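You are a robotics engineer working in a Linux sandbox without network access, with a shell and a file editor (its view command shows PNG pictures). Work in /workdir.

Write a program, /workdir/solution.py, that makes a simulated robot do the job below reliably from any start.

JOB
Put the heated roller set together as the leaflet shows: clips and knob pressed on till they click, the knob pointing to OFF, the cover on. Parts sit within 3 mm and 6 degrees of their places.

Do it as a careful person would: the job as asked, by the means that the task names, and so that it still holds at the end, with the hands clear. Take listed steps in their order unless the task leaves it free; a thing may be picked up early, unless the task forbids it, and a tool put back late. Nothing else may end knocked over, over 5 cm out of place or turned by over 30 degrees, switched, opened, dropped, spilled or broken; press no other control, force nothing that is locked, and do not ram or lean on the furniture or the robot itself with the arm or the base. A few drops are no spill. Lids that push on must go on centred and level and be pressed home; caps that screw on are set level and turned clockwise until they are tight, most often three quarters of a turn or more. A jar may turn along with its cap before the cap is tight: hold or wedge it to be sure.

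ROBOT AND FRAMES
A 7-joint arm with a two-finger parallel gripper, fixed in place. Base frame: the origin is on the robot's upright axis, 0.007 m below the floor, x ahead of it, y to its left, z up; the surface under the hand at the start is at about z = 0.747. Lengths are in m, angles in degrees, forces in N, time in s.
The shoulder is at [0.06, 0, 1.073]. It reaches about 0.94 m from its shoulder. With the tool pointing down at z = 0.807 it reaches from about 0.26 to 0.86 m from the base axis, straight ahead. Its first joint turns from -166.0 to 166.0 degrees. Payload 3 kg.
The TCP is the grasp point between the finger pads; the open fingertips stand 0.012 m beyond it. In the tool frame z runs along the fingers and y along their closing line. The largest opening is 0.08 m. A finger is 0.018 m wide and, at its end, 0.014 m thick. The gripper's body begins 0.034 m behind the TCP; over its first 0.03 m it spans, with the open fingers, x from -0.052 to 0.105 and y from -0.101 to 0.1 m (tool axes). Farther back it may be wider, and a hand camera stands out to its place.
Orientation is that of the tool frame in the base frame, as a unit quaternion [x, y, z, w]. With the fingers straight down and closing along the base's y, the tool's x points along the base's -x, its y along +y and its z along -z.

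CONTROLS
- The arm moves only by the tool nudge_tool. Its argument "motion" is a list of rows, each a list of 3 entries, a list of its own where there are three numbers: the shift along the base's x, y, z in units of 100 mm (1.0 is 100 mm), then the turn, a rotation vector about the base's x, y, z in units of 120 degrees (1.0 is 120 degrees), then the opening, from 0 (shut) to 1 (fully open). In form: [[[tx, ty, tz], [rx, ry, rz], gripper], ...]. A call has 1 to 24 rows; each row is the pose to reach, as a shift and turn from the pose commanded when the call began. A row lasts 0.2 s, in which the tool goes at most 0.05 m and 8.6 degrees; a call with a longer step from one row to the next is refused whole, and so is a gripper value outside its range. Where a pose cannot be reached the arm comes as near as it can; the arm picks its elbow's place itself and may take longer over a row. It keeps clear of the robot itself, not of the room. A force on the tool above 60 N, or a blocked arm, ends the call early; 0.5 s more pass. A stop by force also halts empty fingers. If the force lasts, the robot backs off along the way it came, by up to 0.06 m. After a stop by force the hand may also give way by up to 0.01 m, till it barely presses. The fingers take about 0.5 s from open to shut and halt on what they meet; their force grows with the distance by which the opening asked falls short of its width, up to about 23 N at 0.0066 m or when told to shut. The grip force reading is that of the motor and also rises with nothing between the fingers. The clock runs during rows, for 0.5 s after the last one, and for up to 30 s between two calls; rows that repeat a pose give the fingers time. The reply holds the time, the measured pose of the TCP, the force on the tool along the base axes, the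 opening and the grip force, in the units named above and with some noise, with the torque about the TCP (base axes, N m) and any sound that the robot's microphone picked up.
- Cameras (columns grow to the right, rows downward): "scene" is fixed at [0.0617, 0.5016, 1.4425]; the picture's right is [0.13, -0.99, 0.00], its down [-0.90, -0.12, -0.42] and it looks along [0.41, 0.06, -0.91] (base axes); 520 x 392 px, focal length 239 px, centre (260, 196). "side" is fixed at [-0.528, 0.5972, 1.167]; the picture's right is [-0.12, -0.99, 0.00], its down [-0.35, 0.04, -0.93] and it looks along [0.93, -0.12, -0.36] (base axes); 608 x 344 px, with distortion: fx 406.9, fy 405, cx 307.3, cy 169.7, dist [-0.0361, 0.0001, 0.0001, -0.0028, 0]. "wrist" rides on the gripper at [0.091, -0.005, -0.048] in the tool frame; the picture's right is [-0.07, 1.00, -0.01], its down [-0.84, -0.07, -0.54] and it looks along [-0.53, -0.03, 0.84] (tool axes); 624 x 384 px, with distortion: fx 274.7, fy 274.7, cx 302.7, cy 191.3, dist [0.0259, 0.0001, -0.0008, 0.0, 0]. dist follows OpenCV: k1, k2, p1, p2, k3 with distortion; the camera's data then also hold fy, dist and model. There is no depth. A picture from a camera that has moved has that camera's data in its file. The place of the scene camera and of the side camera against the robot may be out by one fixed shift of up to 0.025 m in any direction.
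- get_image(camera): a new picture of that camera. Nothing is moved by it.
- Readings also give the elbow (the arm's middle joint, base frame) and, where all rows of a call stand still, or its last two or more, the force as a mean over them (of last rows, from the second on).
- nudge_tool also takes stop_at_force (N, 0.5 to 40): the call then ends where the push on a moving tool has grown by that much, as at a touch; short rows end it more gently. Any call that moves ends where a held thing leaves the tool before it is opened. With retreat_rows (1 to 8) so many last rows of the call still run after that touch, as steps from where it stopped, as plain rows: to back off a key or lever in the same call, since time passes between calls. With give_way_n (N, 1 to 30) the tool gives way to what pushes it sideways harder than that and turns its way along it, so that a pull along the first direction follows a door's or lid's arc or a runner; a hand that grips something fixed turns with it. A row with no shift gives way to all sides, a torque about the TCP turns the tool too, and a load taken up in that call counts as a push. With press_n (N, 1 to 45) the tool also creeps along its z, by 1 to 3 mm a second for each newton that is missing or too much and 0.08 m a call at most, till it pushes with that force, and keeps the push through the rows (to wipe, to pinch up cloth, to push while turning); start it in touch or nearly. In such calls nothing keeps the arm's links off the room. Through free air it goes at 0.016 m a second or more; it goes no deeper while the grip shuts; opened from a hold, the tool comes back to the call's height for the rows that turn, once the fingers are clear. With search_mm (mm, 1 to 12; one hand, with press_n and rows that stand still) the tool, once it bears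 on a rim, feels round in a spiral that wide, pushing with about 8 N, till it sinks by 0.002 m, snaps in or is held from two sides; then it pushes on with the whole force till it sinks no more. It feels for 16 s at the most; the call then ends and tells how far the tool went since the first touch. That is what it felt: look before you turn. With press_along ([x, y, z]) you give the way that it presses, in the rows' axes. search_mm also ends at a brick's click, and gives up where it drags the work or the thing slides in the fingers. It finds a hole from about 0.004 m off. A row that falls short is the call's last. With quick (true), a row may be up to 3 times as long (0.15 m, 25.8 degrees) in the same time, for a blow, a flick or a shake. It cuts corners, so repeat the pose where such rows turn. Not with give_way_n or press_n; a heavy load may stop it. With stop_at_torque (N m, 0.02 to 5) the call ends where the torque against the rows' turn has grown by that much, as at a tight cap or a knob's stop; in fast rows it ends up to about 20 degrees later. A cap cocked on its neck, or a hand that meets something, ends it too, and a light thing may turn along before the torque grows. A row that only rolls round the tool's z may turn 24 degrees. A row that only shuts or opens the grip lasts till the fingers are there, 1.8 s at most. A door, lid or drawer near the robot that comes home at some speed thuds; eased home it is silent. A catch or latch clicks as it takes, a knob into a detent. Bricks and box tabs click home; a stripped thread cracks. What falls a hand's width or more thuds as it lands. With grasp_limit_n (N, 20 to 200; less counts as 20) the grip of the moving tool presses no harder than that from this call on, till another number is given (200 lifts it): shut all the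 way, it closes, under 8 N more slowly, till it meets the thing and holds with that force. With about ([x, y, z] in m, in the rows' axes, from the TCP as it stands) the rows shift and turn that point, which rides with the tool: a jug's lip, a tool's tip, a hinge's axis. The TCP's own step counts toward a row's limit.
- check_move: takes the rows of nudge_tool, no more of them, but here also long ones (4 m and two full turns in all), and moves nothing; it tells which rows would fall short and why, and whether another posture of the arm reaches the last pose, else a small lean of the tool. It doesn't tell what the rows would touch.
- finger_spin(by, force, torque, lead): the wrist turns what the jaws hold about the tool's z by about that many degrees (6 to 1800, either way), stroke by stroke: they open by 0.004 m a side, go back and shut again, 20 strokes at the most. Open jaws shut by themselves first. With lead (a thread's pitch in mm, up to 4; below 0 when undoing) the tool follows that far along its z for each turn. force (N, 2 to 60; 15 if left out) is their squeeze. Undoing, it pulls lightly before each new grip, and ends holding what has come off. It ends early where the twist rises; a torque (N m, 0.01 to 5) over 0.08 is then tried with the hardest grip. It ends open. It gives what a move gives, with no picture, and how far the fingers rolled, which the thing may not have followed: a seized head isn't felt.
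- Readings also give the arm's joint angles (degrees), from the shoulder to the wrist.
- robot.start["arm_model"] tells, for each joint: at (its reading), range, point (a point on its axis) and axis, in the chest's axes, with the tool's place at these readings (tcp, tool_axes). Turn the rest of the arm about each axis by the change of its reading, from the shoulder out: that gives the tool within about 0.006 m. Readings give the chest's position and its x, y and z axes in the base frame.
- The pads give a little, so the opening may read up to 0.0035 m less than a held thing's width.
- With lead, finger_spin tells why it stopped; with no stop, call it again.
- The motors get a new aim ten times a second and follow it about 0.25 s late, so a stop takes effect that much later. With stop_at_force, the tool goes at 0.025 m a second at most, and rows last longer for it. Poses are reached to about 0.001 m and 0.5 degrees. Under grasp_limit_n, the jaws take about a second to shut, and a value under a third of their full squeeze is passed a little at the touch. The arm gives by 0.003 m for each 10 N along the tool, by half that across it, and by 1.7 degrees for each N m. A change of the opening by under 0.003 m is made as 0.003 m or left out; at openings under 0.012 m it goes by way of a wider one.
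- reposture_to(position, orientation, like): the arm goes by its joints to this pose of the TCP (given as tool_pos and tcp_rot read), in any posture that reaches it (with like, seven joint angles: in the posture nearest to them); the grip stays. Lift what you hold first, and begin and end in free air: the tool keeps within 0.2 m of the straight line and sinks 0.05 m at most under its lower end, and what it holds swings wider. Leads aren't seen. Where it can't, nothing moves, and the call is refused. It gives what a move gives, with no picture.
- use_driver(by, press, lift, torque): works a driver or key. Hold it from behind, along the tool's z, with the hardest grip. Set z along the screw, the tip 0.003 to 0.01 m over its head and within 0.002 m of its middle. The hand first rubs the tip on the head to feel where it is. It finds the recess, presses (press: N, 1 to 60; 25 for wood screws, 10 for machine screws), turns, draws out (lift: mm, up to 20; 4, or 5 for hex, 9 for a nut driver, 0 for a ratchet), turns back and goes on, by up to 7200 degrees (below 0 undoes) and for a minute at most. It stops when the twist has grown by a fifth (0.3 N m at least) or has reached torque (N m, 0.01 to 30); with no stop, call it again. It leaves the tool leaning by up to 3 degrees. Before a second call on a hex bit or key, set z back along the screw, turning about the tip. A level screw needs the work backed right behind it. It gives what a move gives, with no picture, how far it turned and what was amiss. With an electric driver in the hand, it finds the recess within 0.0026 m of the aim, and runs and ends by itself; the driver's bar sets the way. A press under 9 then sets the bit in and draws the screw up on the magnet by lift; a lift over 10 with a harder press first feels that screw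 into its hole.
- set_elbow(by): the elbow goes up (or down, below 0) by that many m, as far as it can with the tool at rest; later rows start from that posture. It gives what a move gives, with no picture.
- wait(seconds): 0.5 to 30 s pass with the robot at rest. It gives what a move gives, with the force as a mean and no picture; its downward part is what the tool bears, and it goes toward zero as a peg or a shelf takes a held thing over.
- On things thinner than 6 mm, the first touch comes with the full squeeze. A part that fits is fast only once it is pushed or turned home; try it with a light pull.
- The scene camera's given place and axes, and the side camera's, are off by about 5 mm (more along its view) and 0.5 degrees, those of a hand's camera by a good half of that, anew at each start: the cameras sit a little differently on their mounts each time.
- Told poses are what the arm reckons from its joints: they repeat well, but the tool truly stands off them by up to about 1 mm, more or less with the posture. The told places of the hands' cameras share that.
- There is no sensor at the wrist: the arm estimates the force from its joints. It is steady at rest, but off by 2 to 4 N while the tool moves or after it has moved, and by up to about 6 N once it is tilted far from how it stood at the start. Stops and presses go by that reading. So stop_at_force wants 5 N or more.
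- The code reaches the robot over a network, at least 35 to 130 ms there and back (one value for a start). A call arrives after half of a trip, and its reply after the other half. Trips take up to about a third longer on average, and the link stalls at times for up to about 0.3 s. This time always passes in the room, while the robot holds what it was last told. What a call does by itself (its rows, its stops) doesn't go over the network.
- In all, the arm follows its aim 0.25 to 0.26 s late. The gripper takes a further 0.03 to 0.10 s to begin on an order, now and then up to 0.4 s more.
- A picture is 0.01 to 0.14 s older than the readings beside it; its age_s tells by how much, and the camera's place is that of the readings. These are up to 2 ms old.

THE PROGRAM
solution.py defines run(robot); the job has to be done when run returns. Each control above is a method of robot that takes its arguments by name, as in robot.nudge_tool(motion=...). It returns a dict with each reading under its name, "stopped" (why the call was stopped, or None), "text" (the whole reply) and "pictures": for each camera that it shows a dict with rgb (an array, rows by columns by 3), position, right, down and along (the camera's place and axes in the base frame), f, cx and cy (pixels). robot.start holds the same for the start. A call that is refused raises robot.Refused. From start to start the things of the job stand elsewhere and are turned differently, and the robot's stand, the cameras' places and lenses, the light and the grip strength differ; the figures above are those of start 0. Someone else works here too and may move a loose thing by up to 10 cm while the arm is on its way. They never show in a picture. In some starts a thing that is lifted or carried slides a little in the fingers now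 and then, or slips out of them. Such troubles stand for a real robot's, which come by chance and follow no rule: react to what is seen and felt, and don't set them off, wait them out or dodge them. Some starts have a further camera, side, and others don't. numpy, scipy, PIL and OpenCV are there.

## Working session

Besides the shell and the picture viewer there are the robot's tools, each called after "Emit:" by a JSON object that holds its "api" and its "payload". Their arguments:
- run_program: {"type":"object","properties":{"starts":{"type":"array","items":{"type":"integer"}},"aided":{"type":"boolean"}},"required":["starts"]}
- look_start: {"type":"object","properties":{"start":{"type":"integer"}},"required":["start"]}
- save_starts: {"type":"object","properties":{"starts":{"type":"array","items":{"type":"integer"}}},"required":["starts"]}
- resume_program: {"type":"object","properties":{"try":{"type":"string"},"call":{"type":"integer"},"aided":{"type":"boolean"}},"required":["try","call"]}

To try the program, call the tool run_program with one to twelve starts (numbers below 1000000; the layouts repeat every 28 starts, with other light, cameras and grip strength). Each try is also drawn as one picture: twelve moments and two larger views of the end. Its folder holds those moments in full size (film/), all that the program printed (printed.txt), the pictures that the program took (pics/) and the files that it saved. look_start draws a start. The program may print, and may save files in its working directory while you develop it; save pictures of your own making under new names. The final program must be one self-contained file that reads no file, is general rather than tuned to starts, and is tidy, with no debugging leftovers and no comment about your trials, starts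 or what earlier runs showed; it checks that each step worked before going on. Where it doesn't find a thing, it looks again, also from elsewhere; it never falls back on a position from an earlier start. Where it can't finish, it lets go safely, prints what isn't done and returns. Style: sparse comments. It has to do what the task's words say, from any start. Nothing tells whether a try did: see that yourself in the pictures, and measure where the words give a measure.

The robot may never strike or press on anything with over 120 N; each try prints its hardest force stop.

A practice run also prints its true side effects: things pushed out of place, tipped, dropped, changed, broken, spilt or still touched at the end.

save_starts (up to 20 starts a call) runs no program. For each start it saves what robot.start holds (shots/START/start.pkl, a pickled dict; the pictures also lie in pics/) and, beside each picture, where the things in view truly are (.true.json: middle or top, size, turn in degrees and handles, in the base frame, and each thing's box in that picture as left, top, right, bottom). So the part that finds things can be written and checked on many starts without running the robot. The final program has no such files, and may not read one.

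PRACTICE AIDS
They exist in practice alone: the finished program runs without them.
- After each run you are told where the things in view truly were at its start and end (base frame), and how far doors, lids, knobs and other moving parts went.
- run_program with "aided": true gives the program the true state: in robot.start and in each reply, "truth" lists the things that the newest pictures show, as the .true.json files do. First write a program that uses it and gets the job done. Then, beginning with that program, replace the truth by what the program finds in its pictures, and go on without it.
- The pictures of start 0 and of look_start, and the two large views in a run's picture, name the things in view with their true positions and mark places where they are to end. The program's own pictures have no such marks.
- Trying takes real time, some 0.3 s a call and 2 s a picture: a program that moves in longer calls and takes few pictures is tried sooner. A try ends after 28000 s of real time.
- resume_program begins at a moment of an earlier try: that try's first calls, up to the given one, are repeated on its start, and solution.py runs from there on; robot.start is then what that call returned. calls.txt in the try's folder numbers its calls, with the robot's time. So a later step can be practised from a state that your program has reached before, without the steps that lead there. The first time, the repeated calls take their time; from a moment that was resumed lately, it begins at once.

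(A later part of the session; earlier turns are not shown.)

```bash
cd /workdir/dev; cat src/50_arm.py src/60_plan.py
```

```text
# ---------------------------------------------------------------- the arm

class Pose:
    """A tool pose with a level closing line. A positive pitch points the fingers toward the yaw."""

    def __init__(self, p, yaw, pitch=0.0):
        self.p, self.pitch = np.asarray(p, float), pitch
        self.twist = 45 + wrap(yaw - azimuth(self.p) - 45)
        self.yaw = azimuth(self.p) + self.twist
        self.R = turn(Z * yaw) @ turn(Y * (180 - pitch))

    def shifted(self, shift):
        return Pose(self.p + shift, self.yaw, self.pitch)

    def wrist(self, swivel=0.0):
        outward = np.cross(self.R[:, 2], toward(azimuth(self.p) + swivel + 90))
        return self.p - 0.207 * self.R[:, 2] - 0.088 * unit(outward)

    @property
    def stretch(self):
        return norm(self.wrist() - SHOULDER)

    @property
    def reachable(self):
        return -105 < self.twist < 195 and self.stretch < 0.714 and radius(self.p) > 0.24


@functools.lru_cache(None)
def hand_points(gap_mm):
    """Points on the undersides and flanks of the hand, in the tool frame."""
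    points = []
    for solid in hand_solids(gap_mm * MM):
        step = 0.004 if solid.half.max() < 0.016 else 0.009
        cube = np.array(list(itertools.product(*(np.linspace(-1, 1, int(2 * h / step) + 2) for h in solid.half))))
        points.append(solid.centre + solid.half * cube[(np.abs(cube[:, :2]).max(1) == 1) | (cube[:, 2] == 1)])
    return np.concatenate(points)


def hand_at(pose, gap):
    return pose.p + hand_points(round(gap / MM)) @ pose.R.T


def clearance(pose, gap, bodies, ground):
    """The least distance, up to 0.02 m, from the hand and wrist to the bodies and the clutter."""
    hand = hand_at(pose, gap)
    wrist = np.array([pose.wrist(s) for s in (-40, 0, 40)] + [pose.p - d * pose.R[:, 2] for d in (0.15, 0.2, 0.25)])
    least = min(0.02, ground.clearance(hand), ground.clearance(wrist) - 0.05)
    for body in bodies:
        outside = np.abs((hand - body.middle) @ body.R) - body.size / 2
        near = hand[outside.max(1) < least]
        if len(near):
            least = min(least, body.distance(near).min())
        if body.top > wrist[:, 2].min() - 0.075:
            least = min(least, body.distance(wrist).min() - 0.055)
    return least


def between(poses, step, angle):
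    """The poses after the first, with as many put between them as the step and angle ask for."""
    path = []
    for a, b in zip(poses, poses[1:]):
        count = int(max(norm(b.p - a.p) / step, np.hypot(b.yaw - a.yaw, b.pitch - a.pitch) / angle)) + 1
        for k in np.arange(1, count + 1) / count:
            path.append(Pose(a.p + k * (b.p - a.p), a.yaw + k * (b.yaw - a.yaw), a.pitch + k * (b.pitch - a.pitch)))
    return path


class Arm:
    def __init__(self, robot):
        self.robot, self.mount, self.clicks = robot, np.zeros(6), 0
        self.read(robot.start)
        self.opening = self.gap

    def read(self, reply):
        self.p, self.R = np.array(reply["tool_pos"], float), Rotation.from_quat(reply["tcp_rot"]).as_matrix()
        self.gap, self.stopped = reply["finger_gap"], reply.get("stopped")
        self.force, self.joints = np.array(reply["force"], float), reply["joint angles"]
        self.clicks += any(word in str(reply.get("heard")) for word in ("snap", "click"))
        yaw = heading(self.R[:, 1]) - 90
        self.pose = Pose(self.p, yaw, np.degrees(np.arctan2(self.R[:, 2] @ toward(yaw), -self.R[2, 2])))

    def row(self, shift, rotation):
        return [(shift * 10).tolist(), (rotation / 120).tolist(), float(np.clip(self.opening / 0.08, 0, 1))]

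    def rows(self, poses):
        rows, rotation = [], np.zeros(3)
        for pose in poses:
            short = rotvec(pose.R @ self.R.T)
            rotation = min((short + k * unit(short) for k in (0, -360, 360)), key=lambda r: norm(r - rotation))
            rows.append(self.row(pose.p - self.p, rotation))
        return rows

    def can_reach(self, poses):
        path = between([self.pose] + poses, 1.0, 100)
        try:
            return "fall short" not in self.robot.check_move(motion=self.rows(path[:24]))["text"]
        except self.robot.Refused:
            return False

    def move(self, *goals, step=0.04, **options):
        """Goes through the goals and tells whether the last one was reached."""
        path = between([self.pose, *goals], step, 7.5)
        for k in range(0, len(path), 22):
            piece = path[k:k + 22]
            self.read(self.robot.nudge_tool(motion=self.rows(piece), **options))
            if self.stopped or norm(self.p - piece[-1].p) > 0.006:
                note('halt', str(self.stopped)[:90], (self.p - piece[-1].p) / MM, self.force)  #D
                return False
        return True

    def nudge(self, *shifts, **options):
        """Shifts the commanded pose, which differs from the measured one while the tool presses."""
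        self.read(self.robot.nudge_tool(motion=[self.row(shift, 0 * Z) for shift in shifts], **options))

    def reposture(self):
        """Brings the elbow upright again with the tool in place."""
        like = [float(azimuth(self.p)), -10, 0, 135, 0, 55, 0]
        with contextlib.suppress(self.robot.Refused):
            self.read(self.robot.reposture_to(position=self.p.tolist(), like=like,
                                              orientation=Rotation.from_matrix(self.R).as_quat().tolist()))
            note('repostured', self.joints)  #D

    def grip(self, opening):
        self.opening = opening
        for _ in range(3):
            before = self.gap
            self.nudge(0 * Z, 0 * Z)
            if abs(self.gap - opening) < 0.002 or opening == 0 and self.gap < before - 0.002:
                break

    def press(self, limit):
        """Pushes down ever harder, giving way sideways, until something clicks or the force reaches the limit."""
        clicks, sunk = self.clicks, np.zeros(3)
        while self.clicks == clicks and self.force[2] < limit and sunk[2] > -0.04:
            shift = at_height(np.clip(0.00015 * self.force, -0.001, 0.001),
                              -np.clip(0.0004 * (limit - self.force[2]), 0.001, 0.004))
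            self.nudge(shift)
            note('press', self.p[2] * 1e3 % 100, self.force, self.clicks - clicks)  #D
            if self.stopped:
                return
            sunk += shift
        self.nudge(-sunk / 2, -sunk)

    def view(self):
        view = View(self.robot.get_image(camera="wrist")["pictures"]["wrist"], (self.p, self.R), self.gap)
        view.remount(self.mount)
        return view


# ---------------------------------------------------------------- planning

CRUISE = 0.118
INNER_RADIUS = 0.68
GRIP_DEPTH = {CLIP: -4.0, KNOB: -3.0, COVER: 3.0}
UPENDED_DEPTH = {CLIP: 15.0}
LYING_GRIP = {CLIP: 18.0, KNOB: 13.0}
TIPPING_PITCH = -55.0
LEANS = [8, -8, 15, -15, 22, -22]


def lowest(pose, gap, held=None):
    return min(hand_at(pose, gap)[:, 2].min(), held.carried(pose.p, pose.R).bottom if held else 9.0)


def at_level(pose, z):
    return Pose(at_height(pose.p, z), pose.yaw, pose.pitch)


def ranked(options):
    return sorted((o for o in options if o[0] < np.inf), key=first)


def gripped(body, p, R):
    """A body in the frame of the tool whose pads have squared and centred it."""
    held = squared(body.within(p, R), Y)
    return held.moved(-Y * held.middle)


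def level_pitch(held):
    """The pitch nearest to straight down at which a held body would rest flat."""
    across = abs(held.R[1, 2]) > 0.7
    x, _, z = held.R[:, 0 if across else 2]
    return 0.0 if across and held.shape.is_round else (np.degrees(np.arctan2(x, z)) + 43) % 90 - 43


def grips(body):
    """Points to grip a body at, each with the tool's yaw, the width between the pads and the grip's skew."""
    shape, axis = body.shape, body.R[:, 2]
    if abs(axis[2]) < 0.7:
        point = body.world(Z * LYING_GRIP.get(shape, 45.0) * MM)
        ways = [(point, heading(axis) + a) for a in (0, 180)] + [(body.middle, heading(axis) + a) for a in (90, 270)]
    else:
        depth = GRIP_DEPTH.get(shape, 6.0) if axis[2] > 0 else UPENDED_DEPTH.get(shape, 0.0)
        point = body.middle + np.sign(axis[2]) * axis * (body.size[2] / 2 - depth * MM)
        step = 15 if shape.is_round else 90 if shape is COVER else 180
        ways = [(point, heading(body.R[:, 0]) + a) for a in range(0, 360, step)]
    if shape is COVER:
        handle = 2 * shape.solids[0].half * body.scale
        return [(p, yaw + skew, handle[1 - k % 2], abs(skew))
                for k, (p, yaw) in enumerate(ways) for skew in ((0, 13, -13) if k % 2 else (0, 25, -25))]
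    return [(p, yaw + skew, 2 * body.extent(toward(yaw + 90)), abs(skew))
            for p, yaw in ways for skew in ((0,) if body.spins else (0, 15, -15, 30, -30, 45))]


def bringing(held, goal, spin):
    """The tool pose that stands a held body upright at a goal, turned by `spin` against it."""
    pitch = np.degrees(np.arctan2(-held.R[0, 2], -held.R[2, 2]))
    yaw = heading(goal.R[:, 0]) + spin - heading(Pose(goal.p, 0, pitch).R @ held.R[:, 0])
    return Pose(goal.p - Pose(goal.p, yaw, pitch).R @ held.p, yaw, pitch)


Pick = collections.namedtuple("Pick", "cost pose opening width skew")


class Planner:
    """Chooses poses that are in reach and clear of everything. Options are tuples that begin with a cost."""

    def __init__(self, scene):
        self.scene, self.failed, self.used = scene, [], []

    def cost(self, pose, gap, bodies):
        if not pose.reachable:
            return np.inf
        room = min(clearance(pose.shifted(Z * up), gap, bodies, self.scene.ground) for up in (0, 0.03)) / MM
        strain = max(0, (pose.stretch - 0.69) / 0.005, (0.38 - pose.stretch) / 0.03)
        return np.inf if room < 1 else 25 / room + abs(pose.twist - 20) / 70 + abs(pose.pitch) / 6 + strain

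    def picks(self, body, far=False, others=None, higher=0.0):
        """The ways to take a body. The tool may lean to reach farther or to pass what stands beside it."""
        bodies, options = (self.scene.bodies(body) if others is None else others) + [body], []
        for point, yaw, width, skew in grips(body):
            outward = np.cos(np.radians(yaw - azimuth(point)))
            leans = [0] + [26, 30] * bool(body.tilt > 45)
            if body.shape is KNOB or not body.spins or abs(outward) > 0.8 and (far or radius(point) > 0.75):
                leans += LEANS + [lean for lean in (28, 34, 41, 46, -28, -34, -41) if lean * outward > 0 and radius(point) > 0.78]
            for pitch in leans:
                pose = Pose(point - 0.00012 * pitch * toward(yaw) * (abs(body.tilt - 90) > 45), yaw, pitch)
                pose = pose.shifted(Z * max(higher, body.bottom + 0.002 - lowest(pose, width)))
                if pose.p[2] > min(body.top + 0.006, point[2] + 0.014 + higher):
                    continue
                tried = sum(norm(q.p - pose.p) < 0.01 and abs(q.yaw - pose.yaw) < 25 for q in self.failed)
                for spare in (0.016, 0.009, 0.005):
                    opening = min(0.08, width + spare + 0.0003 * skew)
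                    cost = self.cost(pose, opening, bodies)
                    options.append(Pick(cost + 3 * tried + skew / 3, pose, opening, width, skew))
                    if cost < 7 + abs(pitch) / 6:
                        break
        wedged = body.tilt > 5 and body.top > self.scene.ground.height + 0.045 and higher < 0.012
        return ranked(options) or (self.picks(body, far, others, higher + 0.005) if wedged else [])

    def seatings(self, held, width, goal, others, chosen=None):
        """Options of cost, pose and spin that put a held body on its seat. A spin once chosen is favoured."""
        spins = range(0, 360, 360 if held.shape is KNOB else 15 if held.shape.is_round else 180)
        return ranked((self.cost(pose, width + 0.004, others) - 10 * (spin == chosen), pose, spin)
                      for spin in spins for pose in [bringing(held, goal, spin)] if abs(pose.pitch) < 25)

    def pressings(self, goal, yaw):
        """Options of cost and pose in which the shut fingertips touch the top of a seated part."""
        others, options = [b for b in self.scene.bodies() if norm(b.p - goal.p) > 0.001], []
        for spin, pitch in itertools.product(range(0, 360, 15 if goal.shape.is_round else 180), [0] + LEANS):
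            pose = Pose(at_height(goal.p, goal.top), heading(goal.R[:, 0]) + spin, pitch)
            pose = pose.shifted(pose.R @ [-0.007 * np.sign(pitch), 0, -0.012])
            options.append((self.cost(pose, 0, others) + abs(pose.yaw - yaw) / 40, pose))
        return ranked(options)

    def lowered(self, pose, held, width):
        bottom = min(held.carried(pose.p, pose.R).bottom, lowest(pose, width) - 0.002)
        return pose.shifted(Z * (self.scene.ground.height - bottom))

    def is_free(self, pose, held, width):
        down, others = held.carried(pose.p, pose.R), self.scene.bodies()
        room = min(b.distance(at_height(down.middle, down.bottom)[None])[0] for b in others) - norm(down.size[:2]) / 2
        return room > 0 and self.cost(pose, width + 0.014, others) < np.inf

    def spots(self, body, goal, others):
        """Free places on the table, in easy reach and on the way to the goal, the best first."""
        ground = self.scene.ground
        points = ground.grid[::3, ::3].reshape(-1, 3)
        points = points[(np.abs(radius(points) - 0.56) < 0.19) & (ground.margin(points) > 0.04)]
        if body.shape is not goal.shape:
            points = points[norm((points - body.p)[:, :2]) > 0.1]
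        size = norm(body.size[:2]) / 2
        edge = ground.margin(points) - size
        room = np.min([b.distance(points) for b in others], 0) - size
        cost = (0.3 / np.clip(room, 0.01, 0.13) + 0.3 / np.clip(edge, 0.01, 0.1) + 5 * norm(points - body.p)
                + 3 * norm(points - goal.p) + 3 * (self.scene.base.distance((points + body.p) / 2) < 0.01)
                + 25 * np.maximum(np.abs(radius(points) - 0.5) - 0.07, 0))
        order = np.argsort(cost)
        return points[order[(room[order] > 0.01) & (edge[order] > -0.01)]]

    def handiness(self, body, goal, others):
        """The cost of leaving a body like this: a lying one must be fit to be tipped up, the knob turned right."""
        axis = body.R[:, 2]
        if abs(axis[2]) > 0.7:
            return 5 * (1 - body.R[:, 0] @ goal.R[:, 0]) * (body.shape is KNOB)
        if axis @ toward(azimuth(body.p)) > -0.5:
            return np.inf
        return self.cost(Pose(body.middle + Z * 0.005, heading(-axis), 22), 0.05, others) - 5

    def rests(self, body, held, width, pitch, goal, others):
        """Options of cost and pose that set a held body down on the table with the tool at this pitch."""
        options = []
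        for rank, spot in enumerate(self.spots(body, goal, others)[:80]):
            used = sum(norm((p - spot)[:2]) < 0.05 for p in self.used) * (pitch != TIPPING_PITCH)
            for twist in (0, -20, 20) if pitch == TIPPING_PITCH else range(-90, 181, 30):
                pose = self.lowered(Pose(spot, azimuth(spot) + twist, pitch), held, width)
                cost = self.handiness(held.carried(pose.p, pose.R), goal, others) + 0.3 * rank + 3 * used
                if cost < np.inf:
                    options.append((cost + self.cost(pose, width + 0.016, others), pose))
            if sum(o[0] < 8 + abs(pitch) / 6 for o in options) >= 6:
                break
        return ranked(options)

    def transfers(self, body, goal):
        """Yields a pick, a put and the put's pitch, which is None for a put on the goal.

        The goal comes first, then tipping a lying part up, then just moving it to an easier place."""
        picks, others = self.picks(body, radius(goal.p) > 0.75), self.scene.bodies(body)
        direct = [o for o in picks if body.shape is goal.shape and body.tilt < 10 and not o.skew
                  and o.cost < picks[0].cost + 8]
        if body.shape in ROLLERS.values():
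            direct = {o.pose.pitch: o for o in reversed(direct)}.values()
        pairs = [(o.cost + cost, o, put) for o in direct
                 for cost, put, _ in self.seatings(body.within(o.pose.p, o.pose.R), o.width, goal, others)[:1]]
        for _, pick, put in ranked(pairs)[:10]:
            yield pick, put, None
        tipping = [o for o in picks if body.tilt > 45 and o.pose.pitch >= 20 and not o.skew and o.cost < picks[0].cost + 12
                   and o.pose.stretch > 0.31 - 0.0008 * min(0, o.pose.twist)
                   and (body.tilt > 135 or body.R[:, 2] @ toward(o.pose.yaw) < -0.7)]
        for k, pick in enumerate(tipping[:4] + picks[:10]):
            held = gripped(body, pick.pose.p, pick.pose.R)
            pitch = TIPPING_PITCH if k < len(tipping[:4]) else level_pitch(held)
            for _, put in self.rests(body, held, pick.width, pitch, goal, others)[:2]:
                yield pick, put, pitch

    def in_reach(self, goal):
        """Whether a part can be held on its seat without leaning far."""
        return radius(goal.p) < 0.76 or any(abs(o.pose.pitch) < 20 and not o.skew and o.cost < 17 for o in self.picks(goal))

    def blockers(self, body):
        """The loose neighbours that keep the hand from a body, or else the base if it does."""
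        scene = self.scene
        others = scene.bodies(body)
        near = [b for d, b in ranked((b.distance(body.middle[None])[0], b) for b in scene.loose if b is not body) if d < 0.15]
        for group in [[b] for b in near] + [near]:
            if self.picks(body, others=[b for b in others if b not in group]):
                return group
        return [scene.base] if body.bottom < scene.ground.height + 0.01 and self.picks(body, others=[]) else []

    def draws(self):
        """Shifts that bring the base nearer, each after its cost and before the loose parts in its way."""
        scene, options = self.scene, []
        for angle in spread(40, 10):
            shift = -0.044 * toward(azimuth(scene.base.p) + angle)
            base = scene.base.moved(shift)
            blocking = [b for b in scene.loose if base.distance(b.middle + CUBE * b.size / 2 @ b.R.T).min() < 0.004]
            if scene.ground.margin(base.p) > 0.08:
                options.append((len(blocking) + abs(angle) / 50, shift, blocking))
        return ranked(options)

    def above(self, pose, held=None):
        """The pose raised until the hand and its load pass over everything."""
        level = max([self.scene.ground.height + CRUISE] + [b.top + 0.018 for b in self.scene.bodies()])
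        return pose.shifted(Z * max(0, level - lowest(pose, 0.04, held)))

    def inward(self, pose, held):
        """The pose drawn in to easy reach. A load stays well over the table."""
        ground = self.scene.ground
        places = ground.grid[(radius(ground.grid) < INNER_RADIUS) & (ground.margins > 0.07)]
        if held and len(places):
            return pose.shifted(at_height(places[np.argmin(norm(places - pose.p))] - pose.p, 0))
        return pose.shifted(toward(azimuth(pose.p)) * min(0, INNER_RADIUS - radius(pose.p)))

    def route(self, start, goal, held=None):
        """Up, over and along to above the goal. Long ways and turns keep away from the back of the table."""
        ends = [self.above(start, held), self.above(goal, held)]
        if norm(ends[1].p[:2] - ends[0].p[:2]) < 0.12 and abs(goal.yaw - start.yaw) < 30:
            return ends
        a, b = (self.inward(q, held) for q in ends)
        middle = (a.p + b.p) / 2
        middle += toward(azimuth(middle)) * max(0, 0.38 - radius(middle))
        middle = Pose(middle, (a.yaw + b.yaw) / 2, np.median([a.pitch, 0, b.pitch]))
        return [ends[0], a, self.above(middle, held), b, ends[1]]
```

```bash
cd /workdir/dev; cat src/40_detect.py
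```

```text
# ---------------------------------------------------------------- finding things

def rest_poses(shape, any_way):
    """The ways in which a shape usually lies on a flat top, or all of them."""
    ways = {BASE: [(X * 0, 360)], COVER: [(X * 0, 180)], KNOB: [(X * 0, 1), (X * 90, 360), (X * 180, 1)],
            CLIP: [(X * 90, 360), (X * 0, 180), (X * 180, 180), (Y * 90, 360)]}.get(shape, [(X * 0, 1), (X * 90, 180)])
    return [turn(Z * yaw) @ turn(way) for way, span in (ways if any_way else ways[:1]) for yaw in range(0, span, 20)]


def resting(body, floor):
    return body.moved(Z * (floor - body.bottom))


def flipped(body):
    return body.moved(0 * Z, turn(body.R[:, 0] * 180))


def squared(body, normal):
    """A body turned as it ends up against a flat face with this normal."""
    inside = normal @ body.R
    if body.shape.is_round:
        inside = inside * ([0, 0, 1] if abs(inside[2]) > 0.7 else [1, 1, 0])
    else:
        inside = inside * (np.abs(inside) == np.abs(inside).max())
    return body.moved(0 * Z, swing(body.R @ unit(inside), normal))


def seeds(view, shape, floor, known, allowed, on_top=False):
    """Rays toward the spots of a shape's colour that no known body explains or hides, the clearest first."""
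    found = []
    marks = [(s.colour, shape.high[2], 4 if shape is KNOB else 3) for s in shape.solids if s.colour in ("red", "bore")]
    for colour, level, size in marks + [(shape.colour, shape.spot[2], 10)]:
        height = floor + level
        ahead = view.eye + view.axes[:, 2] * (height - view.eye[2]) / min(view.axes[2, 2], -0.5)
        grid = at_height(ahead, height) + lattice(1.4 * abs(view.eye[2] - height) + 0.05, shape.spot_radius / 9)
        grid = np.float32(grid.reshape(round(len(grid) ** 0.5), -1, 3))
        uv = view.project(grid)
        hit = trace(known, view.eye, unit(grid.reshape(-1, 3) - view.eye))[2].reshape(grid.shape[:2])
        free = ~np.isin(hit, (colour, shape.colour)) if on_top else np.isin(hit, ("", "clear"))
        seen = sample(view.clear, uv, nearest=True) * cv2.erode(np.uint8(free), np.ones((3, 3)))
        tint, weight = (cv2.GaussianBlur(x, (0, 0), 0.28 * size) for x in (sample(view.tint(colour), uv) * seen, seen))
        tint /= weight + 1e-4
        ring = [np.roll(tint, np.int32(np.round(size * toward(a)[:2])), (0, 1)) for a in range(0, 360, 45)]
        spot = (tint - 0.5 * (np.sort(ring, 0)[-2] + np.sort(ring, 0)[-3])) * seen
        peaks = (spot == cv2.dilate(spot, np.ones((11, 11)))) & (spot > 0.015) & allowed(grid) & (radius(grid) < 0.95)
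        found += list(unit(grid[peaks][np.argsort(-spot[peaks])[:5]] + Z * (shape.spot[2] - level) - view.eye))
    return found


def guess(view, shape, ray, floor, scale, known, any_way=False):
    """The resting pose of a shape that best explains what is seen along a ray, after its score."""
    reach = 0.5 * shape.spot_radius
    tried = []
    for R in rest_poses(shape, any_way):
        body = resting(Body(shape, np.zeros(3), R, scale), floor)
        body = body.moved(view.eye + ray * (body.spot[2] - view.eye[2]) / ray[2] - body.spot)
        tried.append(Template(view, body, known).best(lattice(reach, reach / 7)))
    tried = sorted(tried, key=first, reverse=True)[:3]
    if tried[0][0] < 0.55:
        return tried[0]
    depth = 0.03 if shape is BASE else 0
    return max((home_in(view, b, known, 0.3 * reach, 0 if b.spins else 12, depth) for _, b in tried), key=first)


def crossings(sights, tolerance=0.012):
    """The points where rays from different eyes meet, first those on which most eyes agree."""
    points = []
    for (a, rays_a), (b, rays_b) in itertools.combinations(sights, 2):
        for u, v in itertools.product(rays_a, rays_b):
            s, t = np.linalg.lstsq(np.stack([u, -v], 1), b - a, rcond=None)[0]
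            if s > 0.05 and norm(a + s * u - b - t * v) < tolerance:
                points.append((a + s * u + b + t * v) / 2)
    points.sort(key=lambda p: sum(min([tolerance] + [norm(np.cross(p - eye, r)) for r in rays]) for eye, rays in sights))
    return [p for k, p in enumerate(points) if all(norm(p - q) > tolerance for q in points[:k])]


def tumble(views, body, others, turns, shifts):
    """The body turned in all these ways, each time with the shift that suits the views, the best first."""
    tried = []
    for R in turns:
        turned = body.moved(0 * Z, R, body.spot)
        scores = np.mean([Template(view, turned, others).scores(shifts, EYE) for view in views], 0)
        tried.append((scores.max(), turned.moved(shifts[scores.argmax()])))
    return sorted(tried, key=first, reverse=True)


def guess_freely(views, shape, point, scale, known):
    """The tilted pose of a shape near a point that best explains the views, after its score."""
    body = Body(shape, point - shape.spot * scale, EYE, scale)
    tilts, roll_step = ((0, 15, 30), 20) if shape is COVER else (range(0, 181, 30), 180 if shape.is_round else 45)
    turns = [turn(Z * yaw) @ turn(X * tilt) @ turn(Z * roll) for tilt in tilts
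             for yaw in range(0, 360, 30 if tilt % 180 else 360) for roll in range(0, 180, roll_step)]
    shifts = np.array(list(itertools.product(spread(0.4, 0.2), repeat=3))) * shape.spot_radius
    tried = tumble(views, body, known, turns, shifts)[:8]
    for angle, shift in ((14, 0.004), (9, 0.003), (5, 0.0015)):
        tried = [tumble(views, b, known, [turn(angle * c) for c in CUBE], shift * CUBE)[0] for _, b in tried]
    play = [6, 6, 1e-3 if shape.is_round else 6]
    fits = [(score, fit(views, b, known, [0.003] * 3, play, b.R, b.spot)) for score, b in tried]
    score, body = max(((0.2 * score + (evidence(views, b, known) or 0), b) for score, b in fits), key=first)
    flat = Body(shape, body.spot - squared(body, Z).R @ shape.spot * scale, squared(body, Z).R, scale)
    return score, flat if norm(rotvec(flat.R @ body.R.T)) < 6 else body


def settle(views, body, others):
    """Fits a body that rests on a known level."""
    return fit(views, body, others, [0.004, 0.004, 1e-6], [1e-3, 1e-3, 1e-3 if body.spins else 5])


def evidence(views, body, others):
    """The share of a body's edges that is confirmed by the views that show it. None if none does."""
    outlines = [Outline(v, body, others) for v in views]
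    shown = [o for o in outlines if len(o.uv) >= max(12, 0.45 * o.whole)]
    return np.average([o.quality() for o in shown], weights=[len(o.uv) for o in shown]) if shown else None


def pointed(view, knob):
    """The knob turned so that its y runs along the red pointer. None if no pointer shows."""
    face = lattice(0.013, 0.00025)
    face = face[norm(face) < 0.0125]
    points = knob.world(face + KNOB.high[2] * Z)
    seen = view.shows(points)
    if seen.mean() < 0.5:
        return None
    face, rgb = face[seen], sample(view.rgb, view.project(points[seen])) + 1
    red = rgb / np.median(rgb, 0) @ TINTS["red"]
    weight = np.clip(red / (red.max() + 1e-6), 0.25, 0.7) - 0.25
    if red.max() < 0.12 or weight.mean() > 0.12:
        return None
    centre = np.average(face, 0, weight)
    sizes, axes = np.linalg.eigh(np.cov(face.T, aweights=weight))
    if norm(centre) > 0.006 or sizes[2] < 1.3 * sizes[1]:
        return None
    along = axes[:, 2] * np.sign(axes[:, 2] @ centre / 0.002 + weight @ ((face - centre) @ axes[:, 2]) ** 3
                                 / (0.4 * weight.sum() * sizes[2] ** 1.5))
    return Body(KNOB, knob.p, knob.R @ turn(Z * (heading(along) - 90)), knob.scale)


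def oriented(view, body):
    """Settles what a round part's outline leaves open. A roller's ends are alike, so the handier one is its top."""
    if body.shape is KNOB and not 45 < body.tilt < 135:
        upright = body if body.tilt < 90 else flipped(body)
        return pointed(view, upright) or flipped(upright)
    if body.shape is KNOB:
        facing = body if body.R[:, 2] @ (view.eye - body.middle) > 0 else flipped(body)
        return facing if pointed(view, facing) else flipped(facing)
    if body.shape.is_round and body.R[:, 2] @ (3 * Z - toward(azimuth(body.p))) < 0:
        return flipped(body)
    return body


def find_base(view, floor, scale):
    for ray in seeds(view, BASE, floor, [], lambda p: radius(p) > 0.3):
        score, base = guess(view, BASE, ray, floor, scale, [])
        if score > 1.15:
            base = fit([view], base, (), [0.02] * 3, [0.01, 0.01, 3])
            if (evidence([view], base, ()) or 0) > 0.6:
                return base
    return None


class Ground:
    """A map of the open table, and of the leaflet and other clutter that rise behind it."""

    CELL, SPAN = 0.01, 1.25

    def __init__(self, views, base):
        self.height = base.p[2]
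        grid = at_height(SHOULDER, self.height) + lattice(self.SPAN, self.CELL)
        self.grid = grid.reshape(round(len(grid) ** 0.5), -1, 3)
        beside = np.abs(base.distance(grid) - 0.035).reshape(self.grid.shape[:2]) < 0.015
        self.bare = np.zeros_like(beside)
        for view in sorted(views, key=lambda v: norm(v.eye - base.p)):
            rough = cv2.blur(np.sqrt(view.tensor[..., 0] + view.tensor[..., 2]), (4, 4))
            smooth = (rough < 0.004 + 1.4 * np.percentile(rough, 20)) & (view.clear > 0)
            count, labels = cv2.connectedComponents(cv2.erode(np.uint8(smooth), np.ones((3, 3))), connectivity=4)
            labels = sample(np.float32(labels), view.project(self.grid), nearest=True).astype(int)
            votes = np.bincount(labels[self.bare | beside & (radius(self.grid) < radius(base.p))], minlength=count)
            self.bare |= (votes[labels] >= 25) & (labels > 0)
        self.explain([base])

    def explain(self, bodies):
        """Counts the places of these bodies as open table."""
        for body in bodies:
            self.bare |= body.distance(self.grid.reshape(-1, 3)).reshape(self.bare.shape) < 0.02
        disc = cv2.getStructuringElement(cv2.MORPH_ELLIPSE, (17, 17))
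        clutter = cv2.dilate(cv2.morphologyEx(np.uint8(~self.bare), cv2.MORPH_OPEN, disc), np.ones((3, 3))) & ~self.bare
        inside, outside = (cv2.distanceTransform(m, cv2.DIST_L2, 5) * self.CELL for m in (clutter, 1 - clutter))
        behind = np.any([self.read(np.float32(self.bare), SHOULDER + k * (self.grid - SHOULDER))
                         for k in (0.6, 0.7, 0.8, 0.9)], 0)
        self.margins, self.rise = outside - inside, np.float32(1.7 * (inside * behind - 0.015))

    def read(self, layer, points):
        return sample(layer, ((points - SHOULDER)[..., 1::-1] + self.SPAN) / self.CELL)

    def margin(self, points):
        """How far inside the open table these points are."""
        return self.read(self.margins, points)

    def clearance(self, points):
        rise = self.read(self.rise, points)
        return np.min(0.5 * (points[:, 2] - self.height - rise), where=rise > 0, initial=1.0)


class Scene:
    """What is known of the set. Mounted parts are kept in the base's frame, a held one in the tool's.

    What a single view shows of a missing part is only a glimpse. Leads are the places to look for such parts."""

    def __init__(self, base, ground):
        self.base, self.ground = base, ground
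        self.loose, self.mounted, self.held = [], [], None
        self.glimpsed, self.leads = [], []

    def on_base(self, body):
        return body.carried(self.base.p, self.base.R)

    def bodies(self, without=None, view=None):
        held = [self.held.carried(*view.tool)] if self.held and view else []
        fixed = [self.base] + [self.on_base(m) for m in self.mounted]
        return [b for b in fixed + self.loose + self.glimpsed + held if b is not without]

    def missing(self, found=()):
        shapes = [b.shape for b in [*self.loose, *self.mounted, self.held, *found] if b]
        return [shape for shape, count in PARTS.items() if shapes.count(shape) < count]

    def nearest(self, shape, *points):
        """The loose parts of a shape, by their distance from these points."""
        return sorted((b for b in self.loose if b.shape is shape), key=lambda b: norm((b.middle - points)[:, :2]).sum())

    def forget(self, body):
        self.loose.remove(body)
        self.leads.append(body.middle)

    def search(self, views, any_way=True):
        """The missing parts that these views show on the table."""
        ground, found = self.ground, []
        for shape, view in itertools.product(self.missing(), views):
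            known = self.bodies(view=view) + [b for score, b in found if score > 2.2]
            rim = -0.005 if any_way and shape is not COVER else -0.015 - shape.high[0]
            for ray in seeds(view, shape, ground.height, known, lambda p: ground.margin(p) > rim):
                score, body = guess(view, shape, ray, ground.height, self.base.scale, known, any_way)
                body = score > 0.75 and oriented(view, settle([view], body, known))
                if not body or body.tilt > 45 and shape is not CLIP and not any_way:
                    continue
                proof = evidence(views, body, known) or 0
                unusual = 0.25 * (body.tilt > 45 and shape is not CLIP)
                if proof > 0.5 + 0.5 * unusual and score + proof > 1.72 + unusual and self.has_room(body):
                    found.append((score + proof - unusual, body))
        chosen = []
        for score, body in sorted(found, key=first, reverse=True):
            if body.shape in self.missing(chosen) and self.has_room(body, chosen):
                note('found' if len(views) > 1 else 'glimpsed', body.shape.name, round(score, 2), body)  #D
                chosen.append(body)
        return chosen

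    def search_above(self, views, shape):
        """A part of this shape that the views show on or against other things, or None."""
        ground, known = self.ground, self.bodies()
        sights = [(view.eye, [ray for on_top in (False, True) for ray in seeds(
            view, shape, ground.height + 0.04, known, lambda p: ground.margin(p) > 0, on_top)]) for view in views]
        points = [p for p in crossings(sights) if 0 < p[2] - ground.height < 0.115 + shape.spot[2]
                  and any(b.distance(p[None]) < 0.03 + shape.high[0] for b in known)]
        for point in points[:5]:
            facing = [view for view in views if view.shows(point)]
            if len(facing) > 1:
                score, body = guess_freely(facing, shape, point, self.base.scale, known)
                note('above', shape.name, point, round(score, 2), 0, body)  #D
                if score > 0.9 and self.has_room(body):
                    return oriented(facing[0], body)
        return None

    def has_room(self, body, found=()):
        """Whether a body is outside the table, the base's housing and the other parts."""
        core = body.middle + 0.35 * body.size * CUBE @ body.R.T
        return (core[:, 2].min() > self.ground.height - 0.003 and BASE.solids[0].distance(self.base.local(core)).min() > -0.003
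                and all(b.distance(body.spot[None]) > 0.005 for b in self.bodies(self.base) + list(found)))

    def follow_base(self, view):
        """Checks the base against a view, and measures it anew if the view is near and steep. False if it is gone."""
        others = self.bodies(self.base, view)
        if len(Outline(view, self.base, others).uv) < 120:
            return True
        sight, fits = view.eye - self.base.p, []
        for shift, yaw in ((0, 0), (0.006, 2), (0.015, 5), (0.05, 15), (0.11, 30)):
            base = home_in(view, self.base, others, shift, yaw)[1] if shift else self.base
            around = [m.carried(base.p, base.R) for m in self.mounted] + others[len(self.mounted):]
            base = settle([view], base, around)
            outline = Outline(view, base, around)
            quality = outline.quality(*base.R.T[:2]) - 0.1 * bool(shift)
            if shift: note('base lost', shift, len(outline.uv), outline.quality(), quality)  #D
            if len(outline.uv) >= 80 and outline.quality() > 0.55 and quality > 0.3:
                fits.append((quality, self.base if sight @ sight > 0.45 * sight[2] and shift < 0.01 else base))
                if quality > 0.52:
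                    break
        self.base = max(fits, key=first, default=(0, self.base))[1]
        return bool(fits)

    def follow(self, view, body):
        """A loose body as a view shows it now. None if it is no longer there."""
        others = self.bodies(body, view)
        outline = Outline(view, body, others)
        if (norm(body.middle - view.eye) > 0.42 or len(outline.uv) < 0.7 * outline.whole
                or not view.shows(body.spot)):
            return body
        score, seen = home_in(view, body, others, 0.006, 0 if body.spins else 6)
        seen = settle([view], seen, others)
        quality = Outline(view, seen, others).quality()
        if quality < (0.68 if score < 0.9 or body.shape is CLIP else 0.4):
            note('lost', body.shape.name, round(score, 2), round(quality, 2), body)  #D
            self.leads.append(body.middle)
            return None
        if seen.shape is KNOB and norm(seen.p - view.eye) < 0.25 and len(outline.uv) > 0.95 * outline.whole:
            return oriented(view, seen)
        return seen.shape is KNOB and seen.tilt < 10 and pointed(view, seen) or seen

    def follow_held(self, view, doubt=False):
        """Updates the held part. It is taken to sit as it was gripped unless the view speaks against that."""
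        (p, R), others = view.tool, self.bodies()
        body = self.held.carried(p, R)
        slid = home_in(view, body, others, 0.008, 12, frame=R[:, [2, 0, 1]])[1]
        fits = [fit([view], b, others, [0.002, 0.0004, 0.002], [0.1, 3, 0.1], R, p, (reach, 3.0, 2.0))
                for b, reach in ((body, 7.0), (slid, 4.0))]
        before, *quality = (Outline(view, b, others).quality() for b in [body] + fits)
        best = int(quality[1] > quality[0] + 0.08)
        ends = body.shape.high[2] * np.array([0 * Z, Z])
        moved = norm(np.cross(fits[best].world(ends) - body.world(ends), unit(body.world(ends) - view.eye))).max()
        note('held', *[x for b in fits for x in ((b.p - body.p) @ R / MM, round(rotvec(b.R @ body.R.T) @ R[:, 1], 1))], np.round([before] + quality, 2).tolist(), round(moved / MM, 1))  #D
        if quality[best] > max(0.6, before + 0.1) and moved > (0.0008 if doubt else 0.0016):
            note('SLID')  #D
            self.held = fits[best].within(p, R)

    def seated(self, view, seat):
        """Whether a view shows a part on this seat."""
        goal = self.on_base(seat)
        others = [b for b in self.bodies() if norm(b.p - goal.p) > 0.001]
        score, body = home_in(view, goal, others, 0.002, 0)
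        body = settle([view], body, others)
        if seat.shape is KNOB:
            body = pointed(view, body)
        note('seated', round(score, 2), body and ((body.p - goal.p) @ goal.R / MM), body and rotvec(body.R @ goal.R.T)[2], body and Outline(view, body, others).quality())  #D
        return bool(body and score > 0.7 and norm(body.p - goal.p) < 0.003 and norm(rotvec(body.R @ goal.R.T)) < 6
                    and Outline(view, body, others).quality() > 0.35)
```

```bash
cd /workdir; ls; ls runs 2>/dev/null | tail -5; cat dev/ev.sh; cat dev/wrap.py; cat dev/ed.py; cat dev/xdrop2.py; grep -h ' halt ' $(find . -name notes.txt) | sed 's/.*halt //' | cut -c1-60 | sed 's/[0-9.-]\+/N/g' | sort | uniq -c | sort -rn | head
```

```text
__pycache__
dev
pics
runs
shots
solution.py
start0
tmp
018_start53
018_start54
018_start55
018_start6
018_start9
#!/bin/bash
for d in /workdir/runs/$1_*; do echo "$(basename $d): $(grep -E 'SETBACK|SLID|thud| lost [a-z]|felt|REFUSED|out of reach|real' $d/notes.txt | sed -E 's/ B\(.*//; s/ P\(.*//; s/felt.*/felt/; s/SETBACK //; s/the part is not where it was/moved/; s/a part slipped out of the fingers/DROP/; s/the part would not go on/NOGO/; s/base lost ([0-9.]+).*/base\1/' | head -${2:-30} | tr '\n' ';')"; done


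# ---- dev wrapper
import pickle, time, re, traceback
LOG, NOTES, KEPT = [], [], []
def _fmt(x):
    if isinstance(x, Body): return 'B(%.4f %.4f %.4f t%.0f y%.0f)' % (*x.middle, x.tilt, heading(x.R[:, 0]))
    if isinstance(x, Pose): return 'P(r%.2f az%.0f z%.3f tw%.0f p%.0f)' % (radius(x.p), azimuth(x.p), x.p[2], x.twist, x.pitch)
    if isinstance(x, np.ndarray): return '[' + ' '.join(('%.1f' if np.abs(x).max() > .02 and len(x) < 6 else '%.3f') % v for v in x) + ']'
    if isinstance(x, (float, np.floating)): return '%.3g' % x
    return str(x)
def note(*a): NOTES.append('%d ' % len(LOG) + ' '.join(map(_fmt, a)))
def sound(t): return ' '.join(l for l in t.split('\n') if re.search('click|thud|sound|crack', l))[:100]
def keep(view, scene): KEPT.append((len(LOG), view.eye, view.axes, [(b.shape.name, b.p, b.R, b.scale) for b in scene.bodies(view=view)], bool(scene.held)))
class _Proxy:
    def __init__(s, r): s.r, s.start, s.Refused = r, r.start, r.Refused
    def __getattr__(s, n):
        def f(**k):
            try: out = getattr(s.r, n)(**k)
            except s.r.Refused as e: note('REFUSED', n, e); raise
            LOG.append((n, k, {**out, 'pictures': {c: {**p, 'rgb': cv2.imencode('.png', p['rgb'])[1]} for c, p in out.get('pictures', {}).items()}}))
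            if out.get('heard'): note('HEARD', out['heard'])
            return out
        return f
_run = run
def run(robot):
    t0 = time.time(); c0 = time.process_time()
    try: _run(_Proxy(robot))
    except Exception: print(traceback.format_exc()[-900:])
    note('real %.0f cpu %.0f' % (time.time() - t0, time.process_time() - c0))
    open('notes.txt', 'w').write('\n'.join(NOTES) + '\n')
    pickle.dump((robot.start, LOG, KEPT), open('log.pkl', 'wb'))
def sub(f,a,b,cnt=1):
    import glob; f=glob.glob(f'/workdir/dev/src/{f}*')[0]
    s=open(f).read(); assert a in s,(f,a); open(f,'w').write(s.replace(a,b,cnt))
def block(f,a,b,new):
    import glob; f=glob.glob(f'/workdir/dev/src/{f}*')[0]
    s=open(f).read(); i=s.index(a); j=s.index(b,i) if b else len(s); open(f,'w').write(s[:i]+new+s[j:])

_insert = Job.insert
def _ins(self, seat):
    scene, arm = self.scene, self.arm
    if not hasattr(self, 'rng'): self.rng, self.nd = np.random.default_rng(int(scene.base.p[0] * 1e6)), collections.Counter()
    rng = self.rng; kind = seat.shape.name.split()[-1]
    if self.nd[kind] < 1 and rng.random() < {'roller': .1, 'clip': .15, 'knob': .3, 'cover': 1}[kind]:
        self.nd[kind] += 1
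        cover = scene.nearest(COVER, arm.p)
        on = cover[0] if cover and radius(cover[0].p) < .7 and rng.random() < .3 else scene.base
        p = on.world(rng.uniform(-1, 1, 3) * (on.shape.high - .01) * [1, 1, 0])
        if kind in ('clip', 'knob') and on is scene.base: p = on.world([rng.uniform(-.12, .12), rng.uniform(-.08, -.03), 0])
        yaw = azimuth(p)
        if kind == 'cover':
            g = scene.on_base(seat).p; p = g + unit((arm.p - g) * [1, 1, 0]) * rng.uniform(.02, .2); yaw = arm.pose.yaw
        self.travel(self.planner.inward(Pose(p, yaw, arm.pose.pitch), None))
        arm.grip(.08); scene.held, scene.leads = None, [arm.p]
        note('DROPPED', seat.shape.name, *arm.p)
        raise Setback('hook')
    return _insert(self, seat)
Job.insert = _ins
    241 stopped in row N: the force on the tool changed by as much a
     53 stopped in row N: the force on the tool passed its limit at 
     45 stopped in row N: the held thing left the tool; the commande
     21 stopped in row N: the force on the tool changed by as much 
     21 None [N N N] [N N N]
      8 stopped in row N: the held thing left the tool; the command
```

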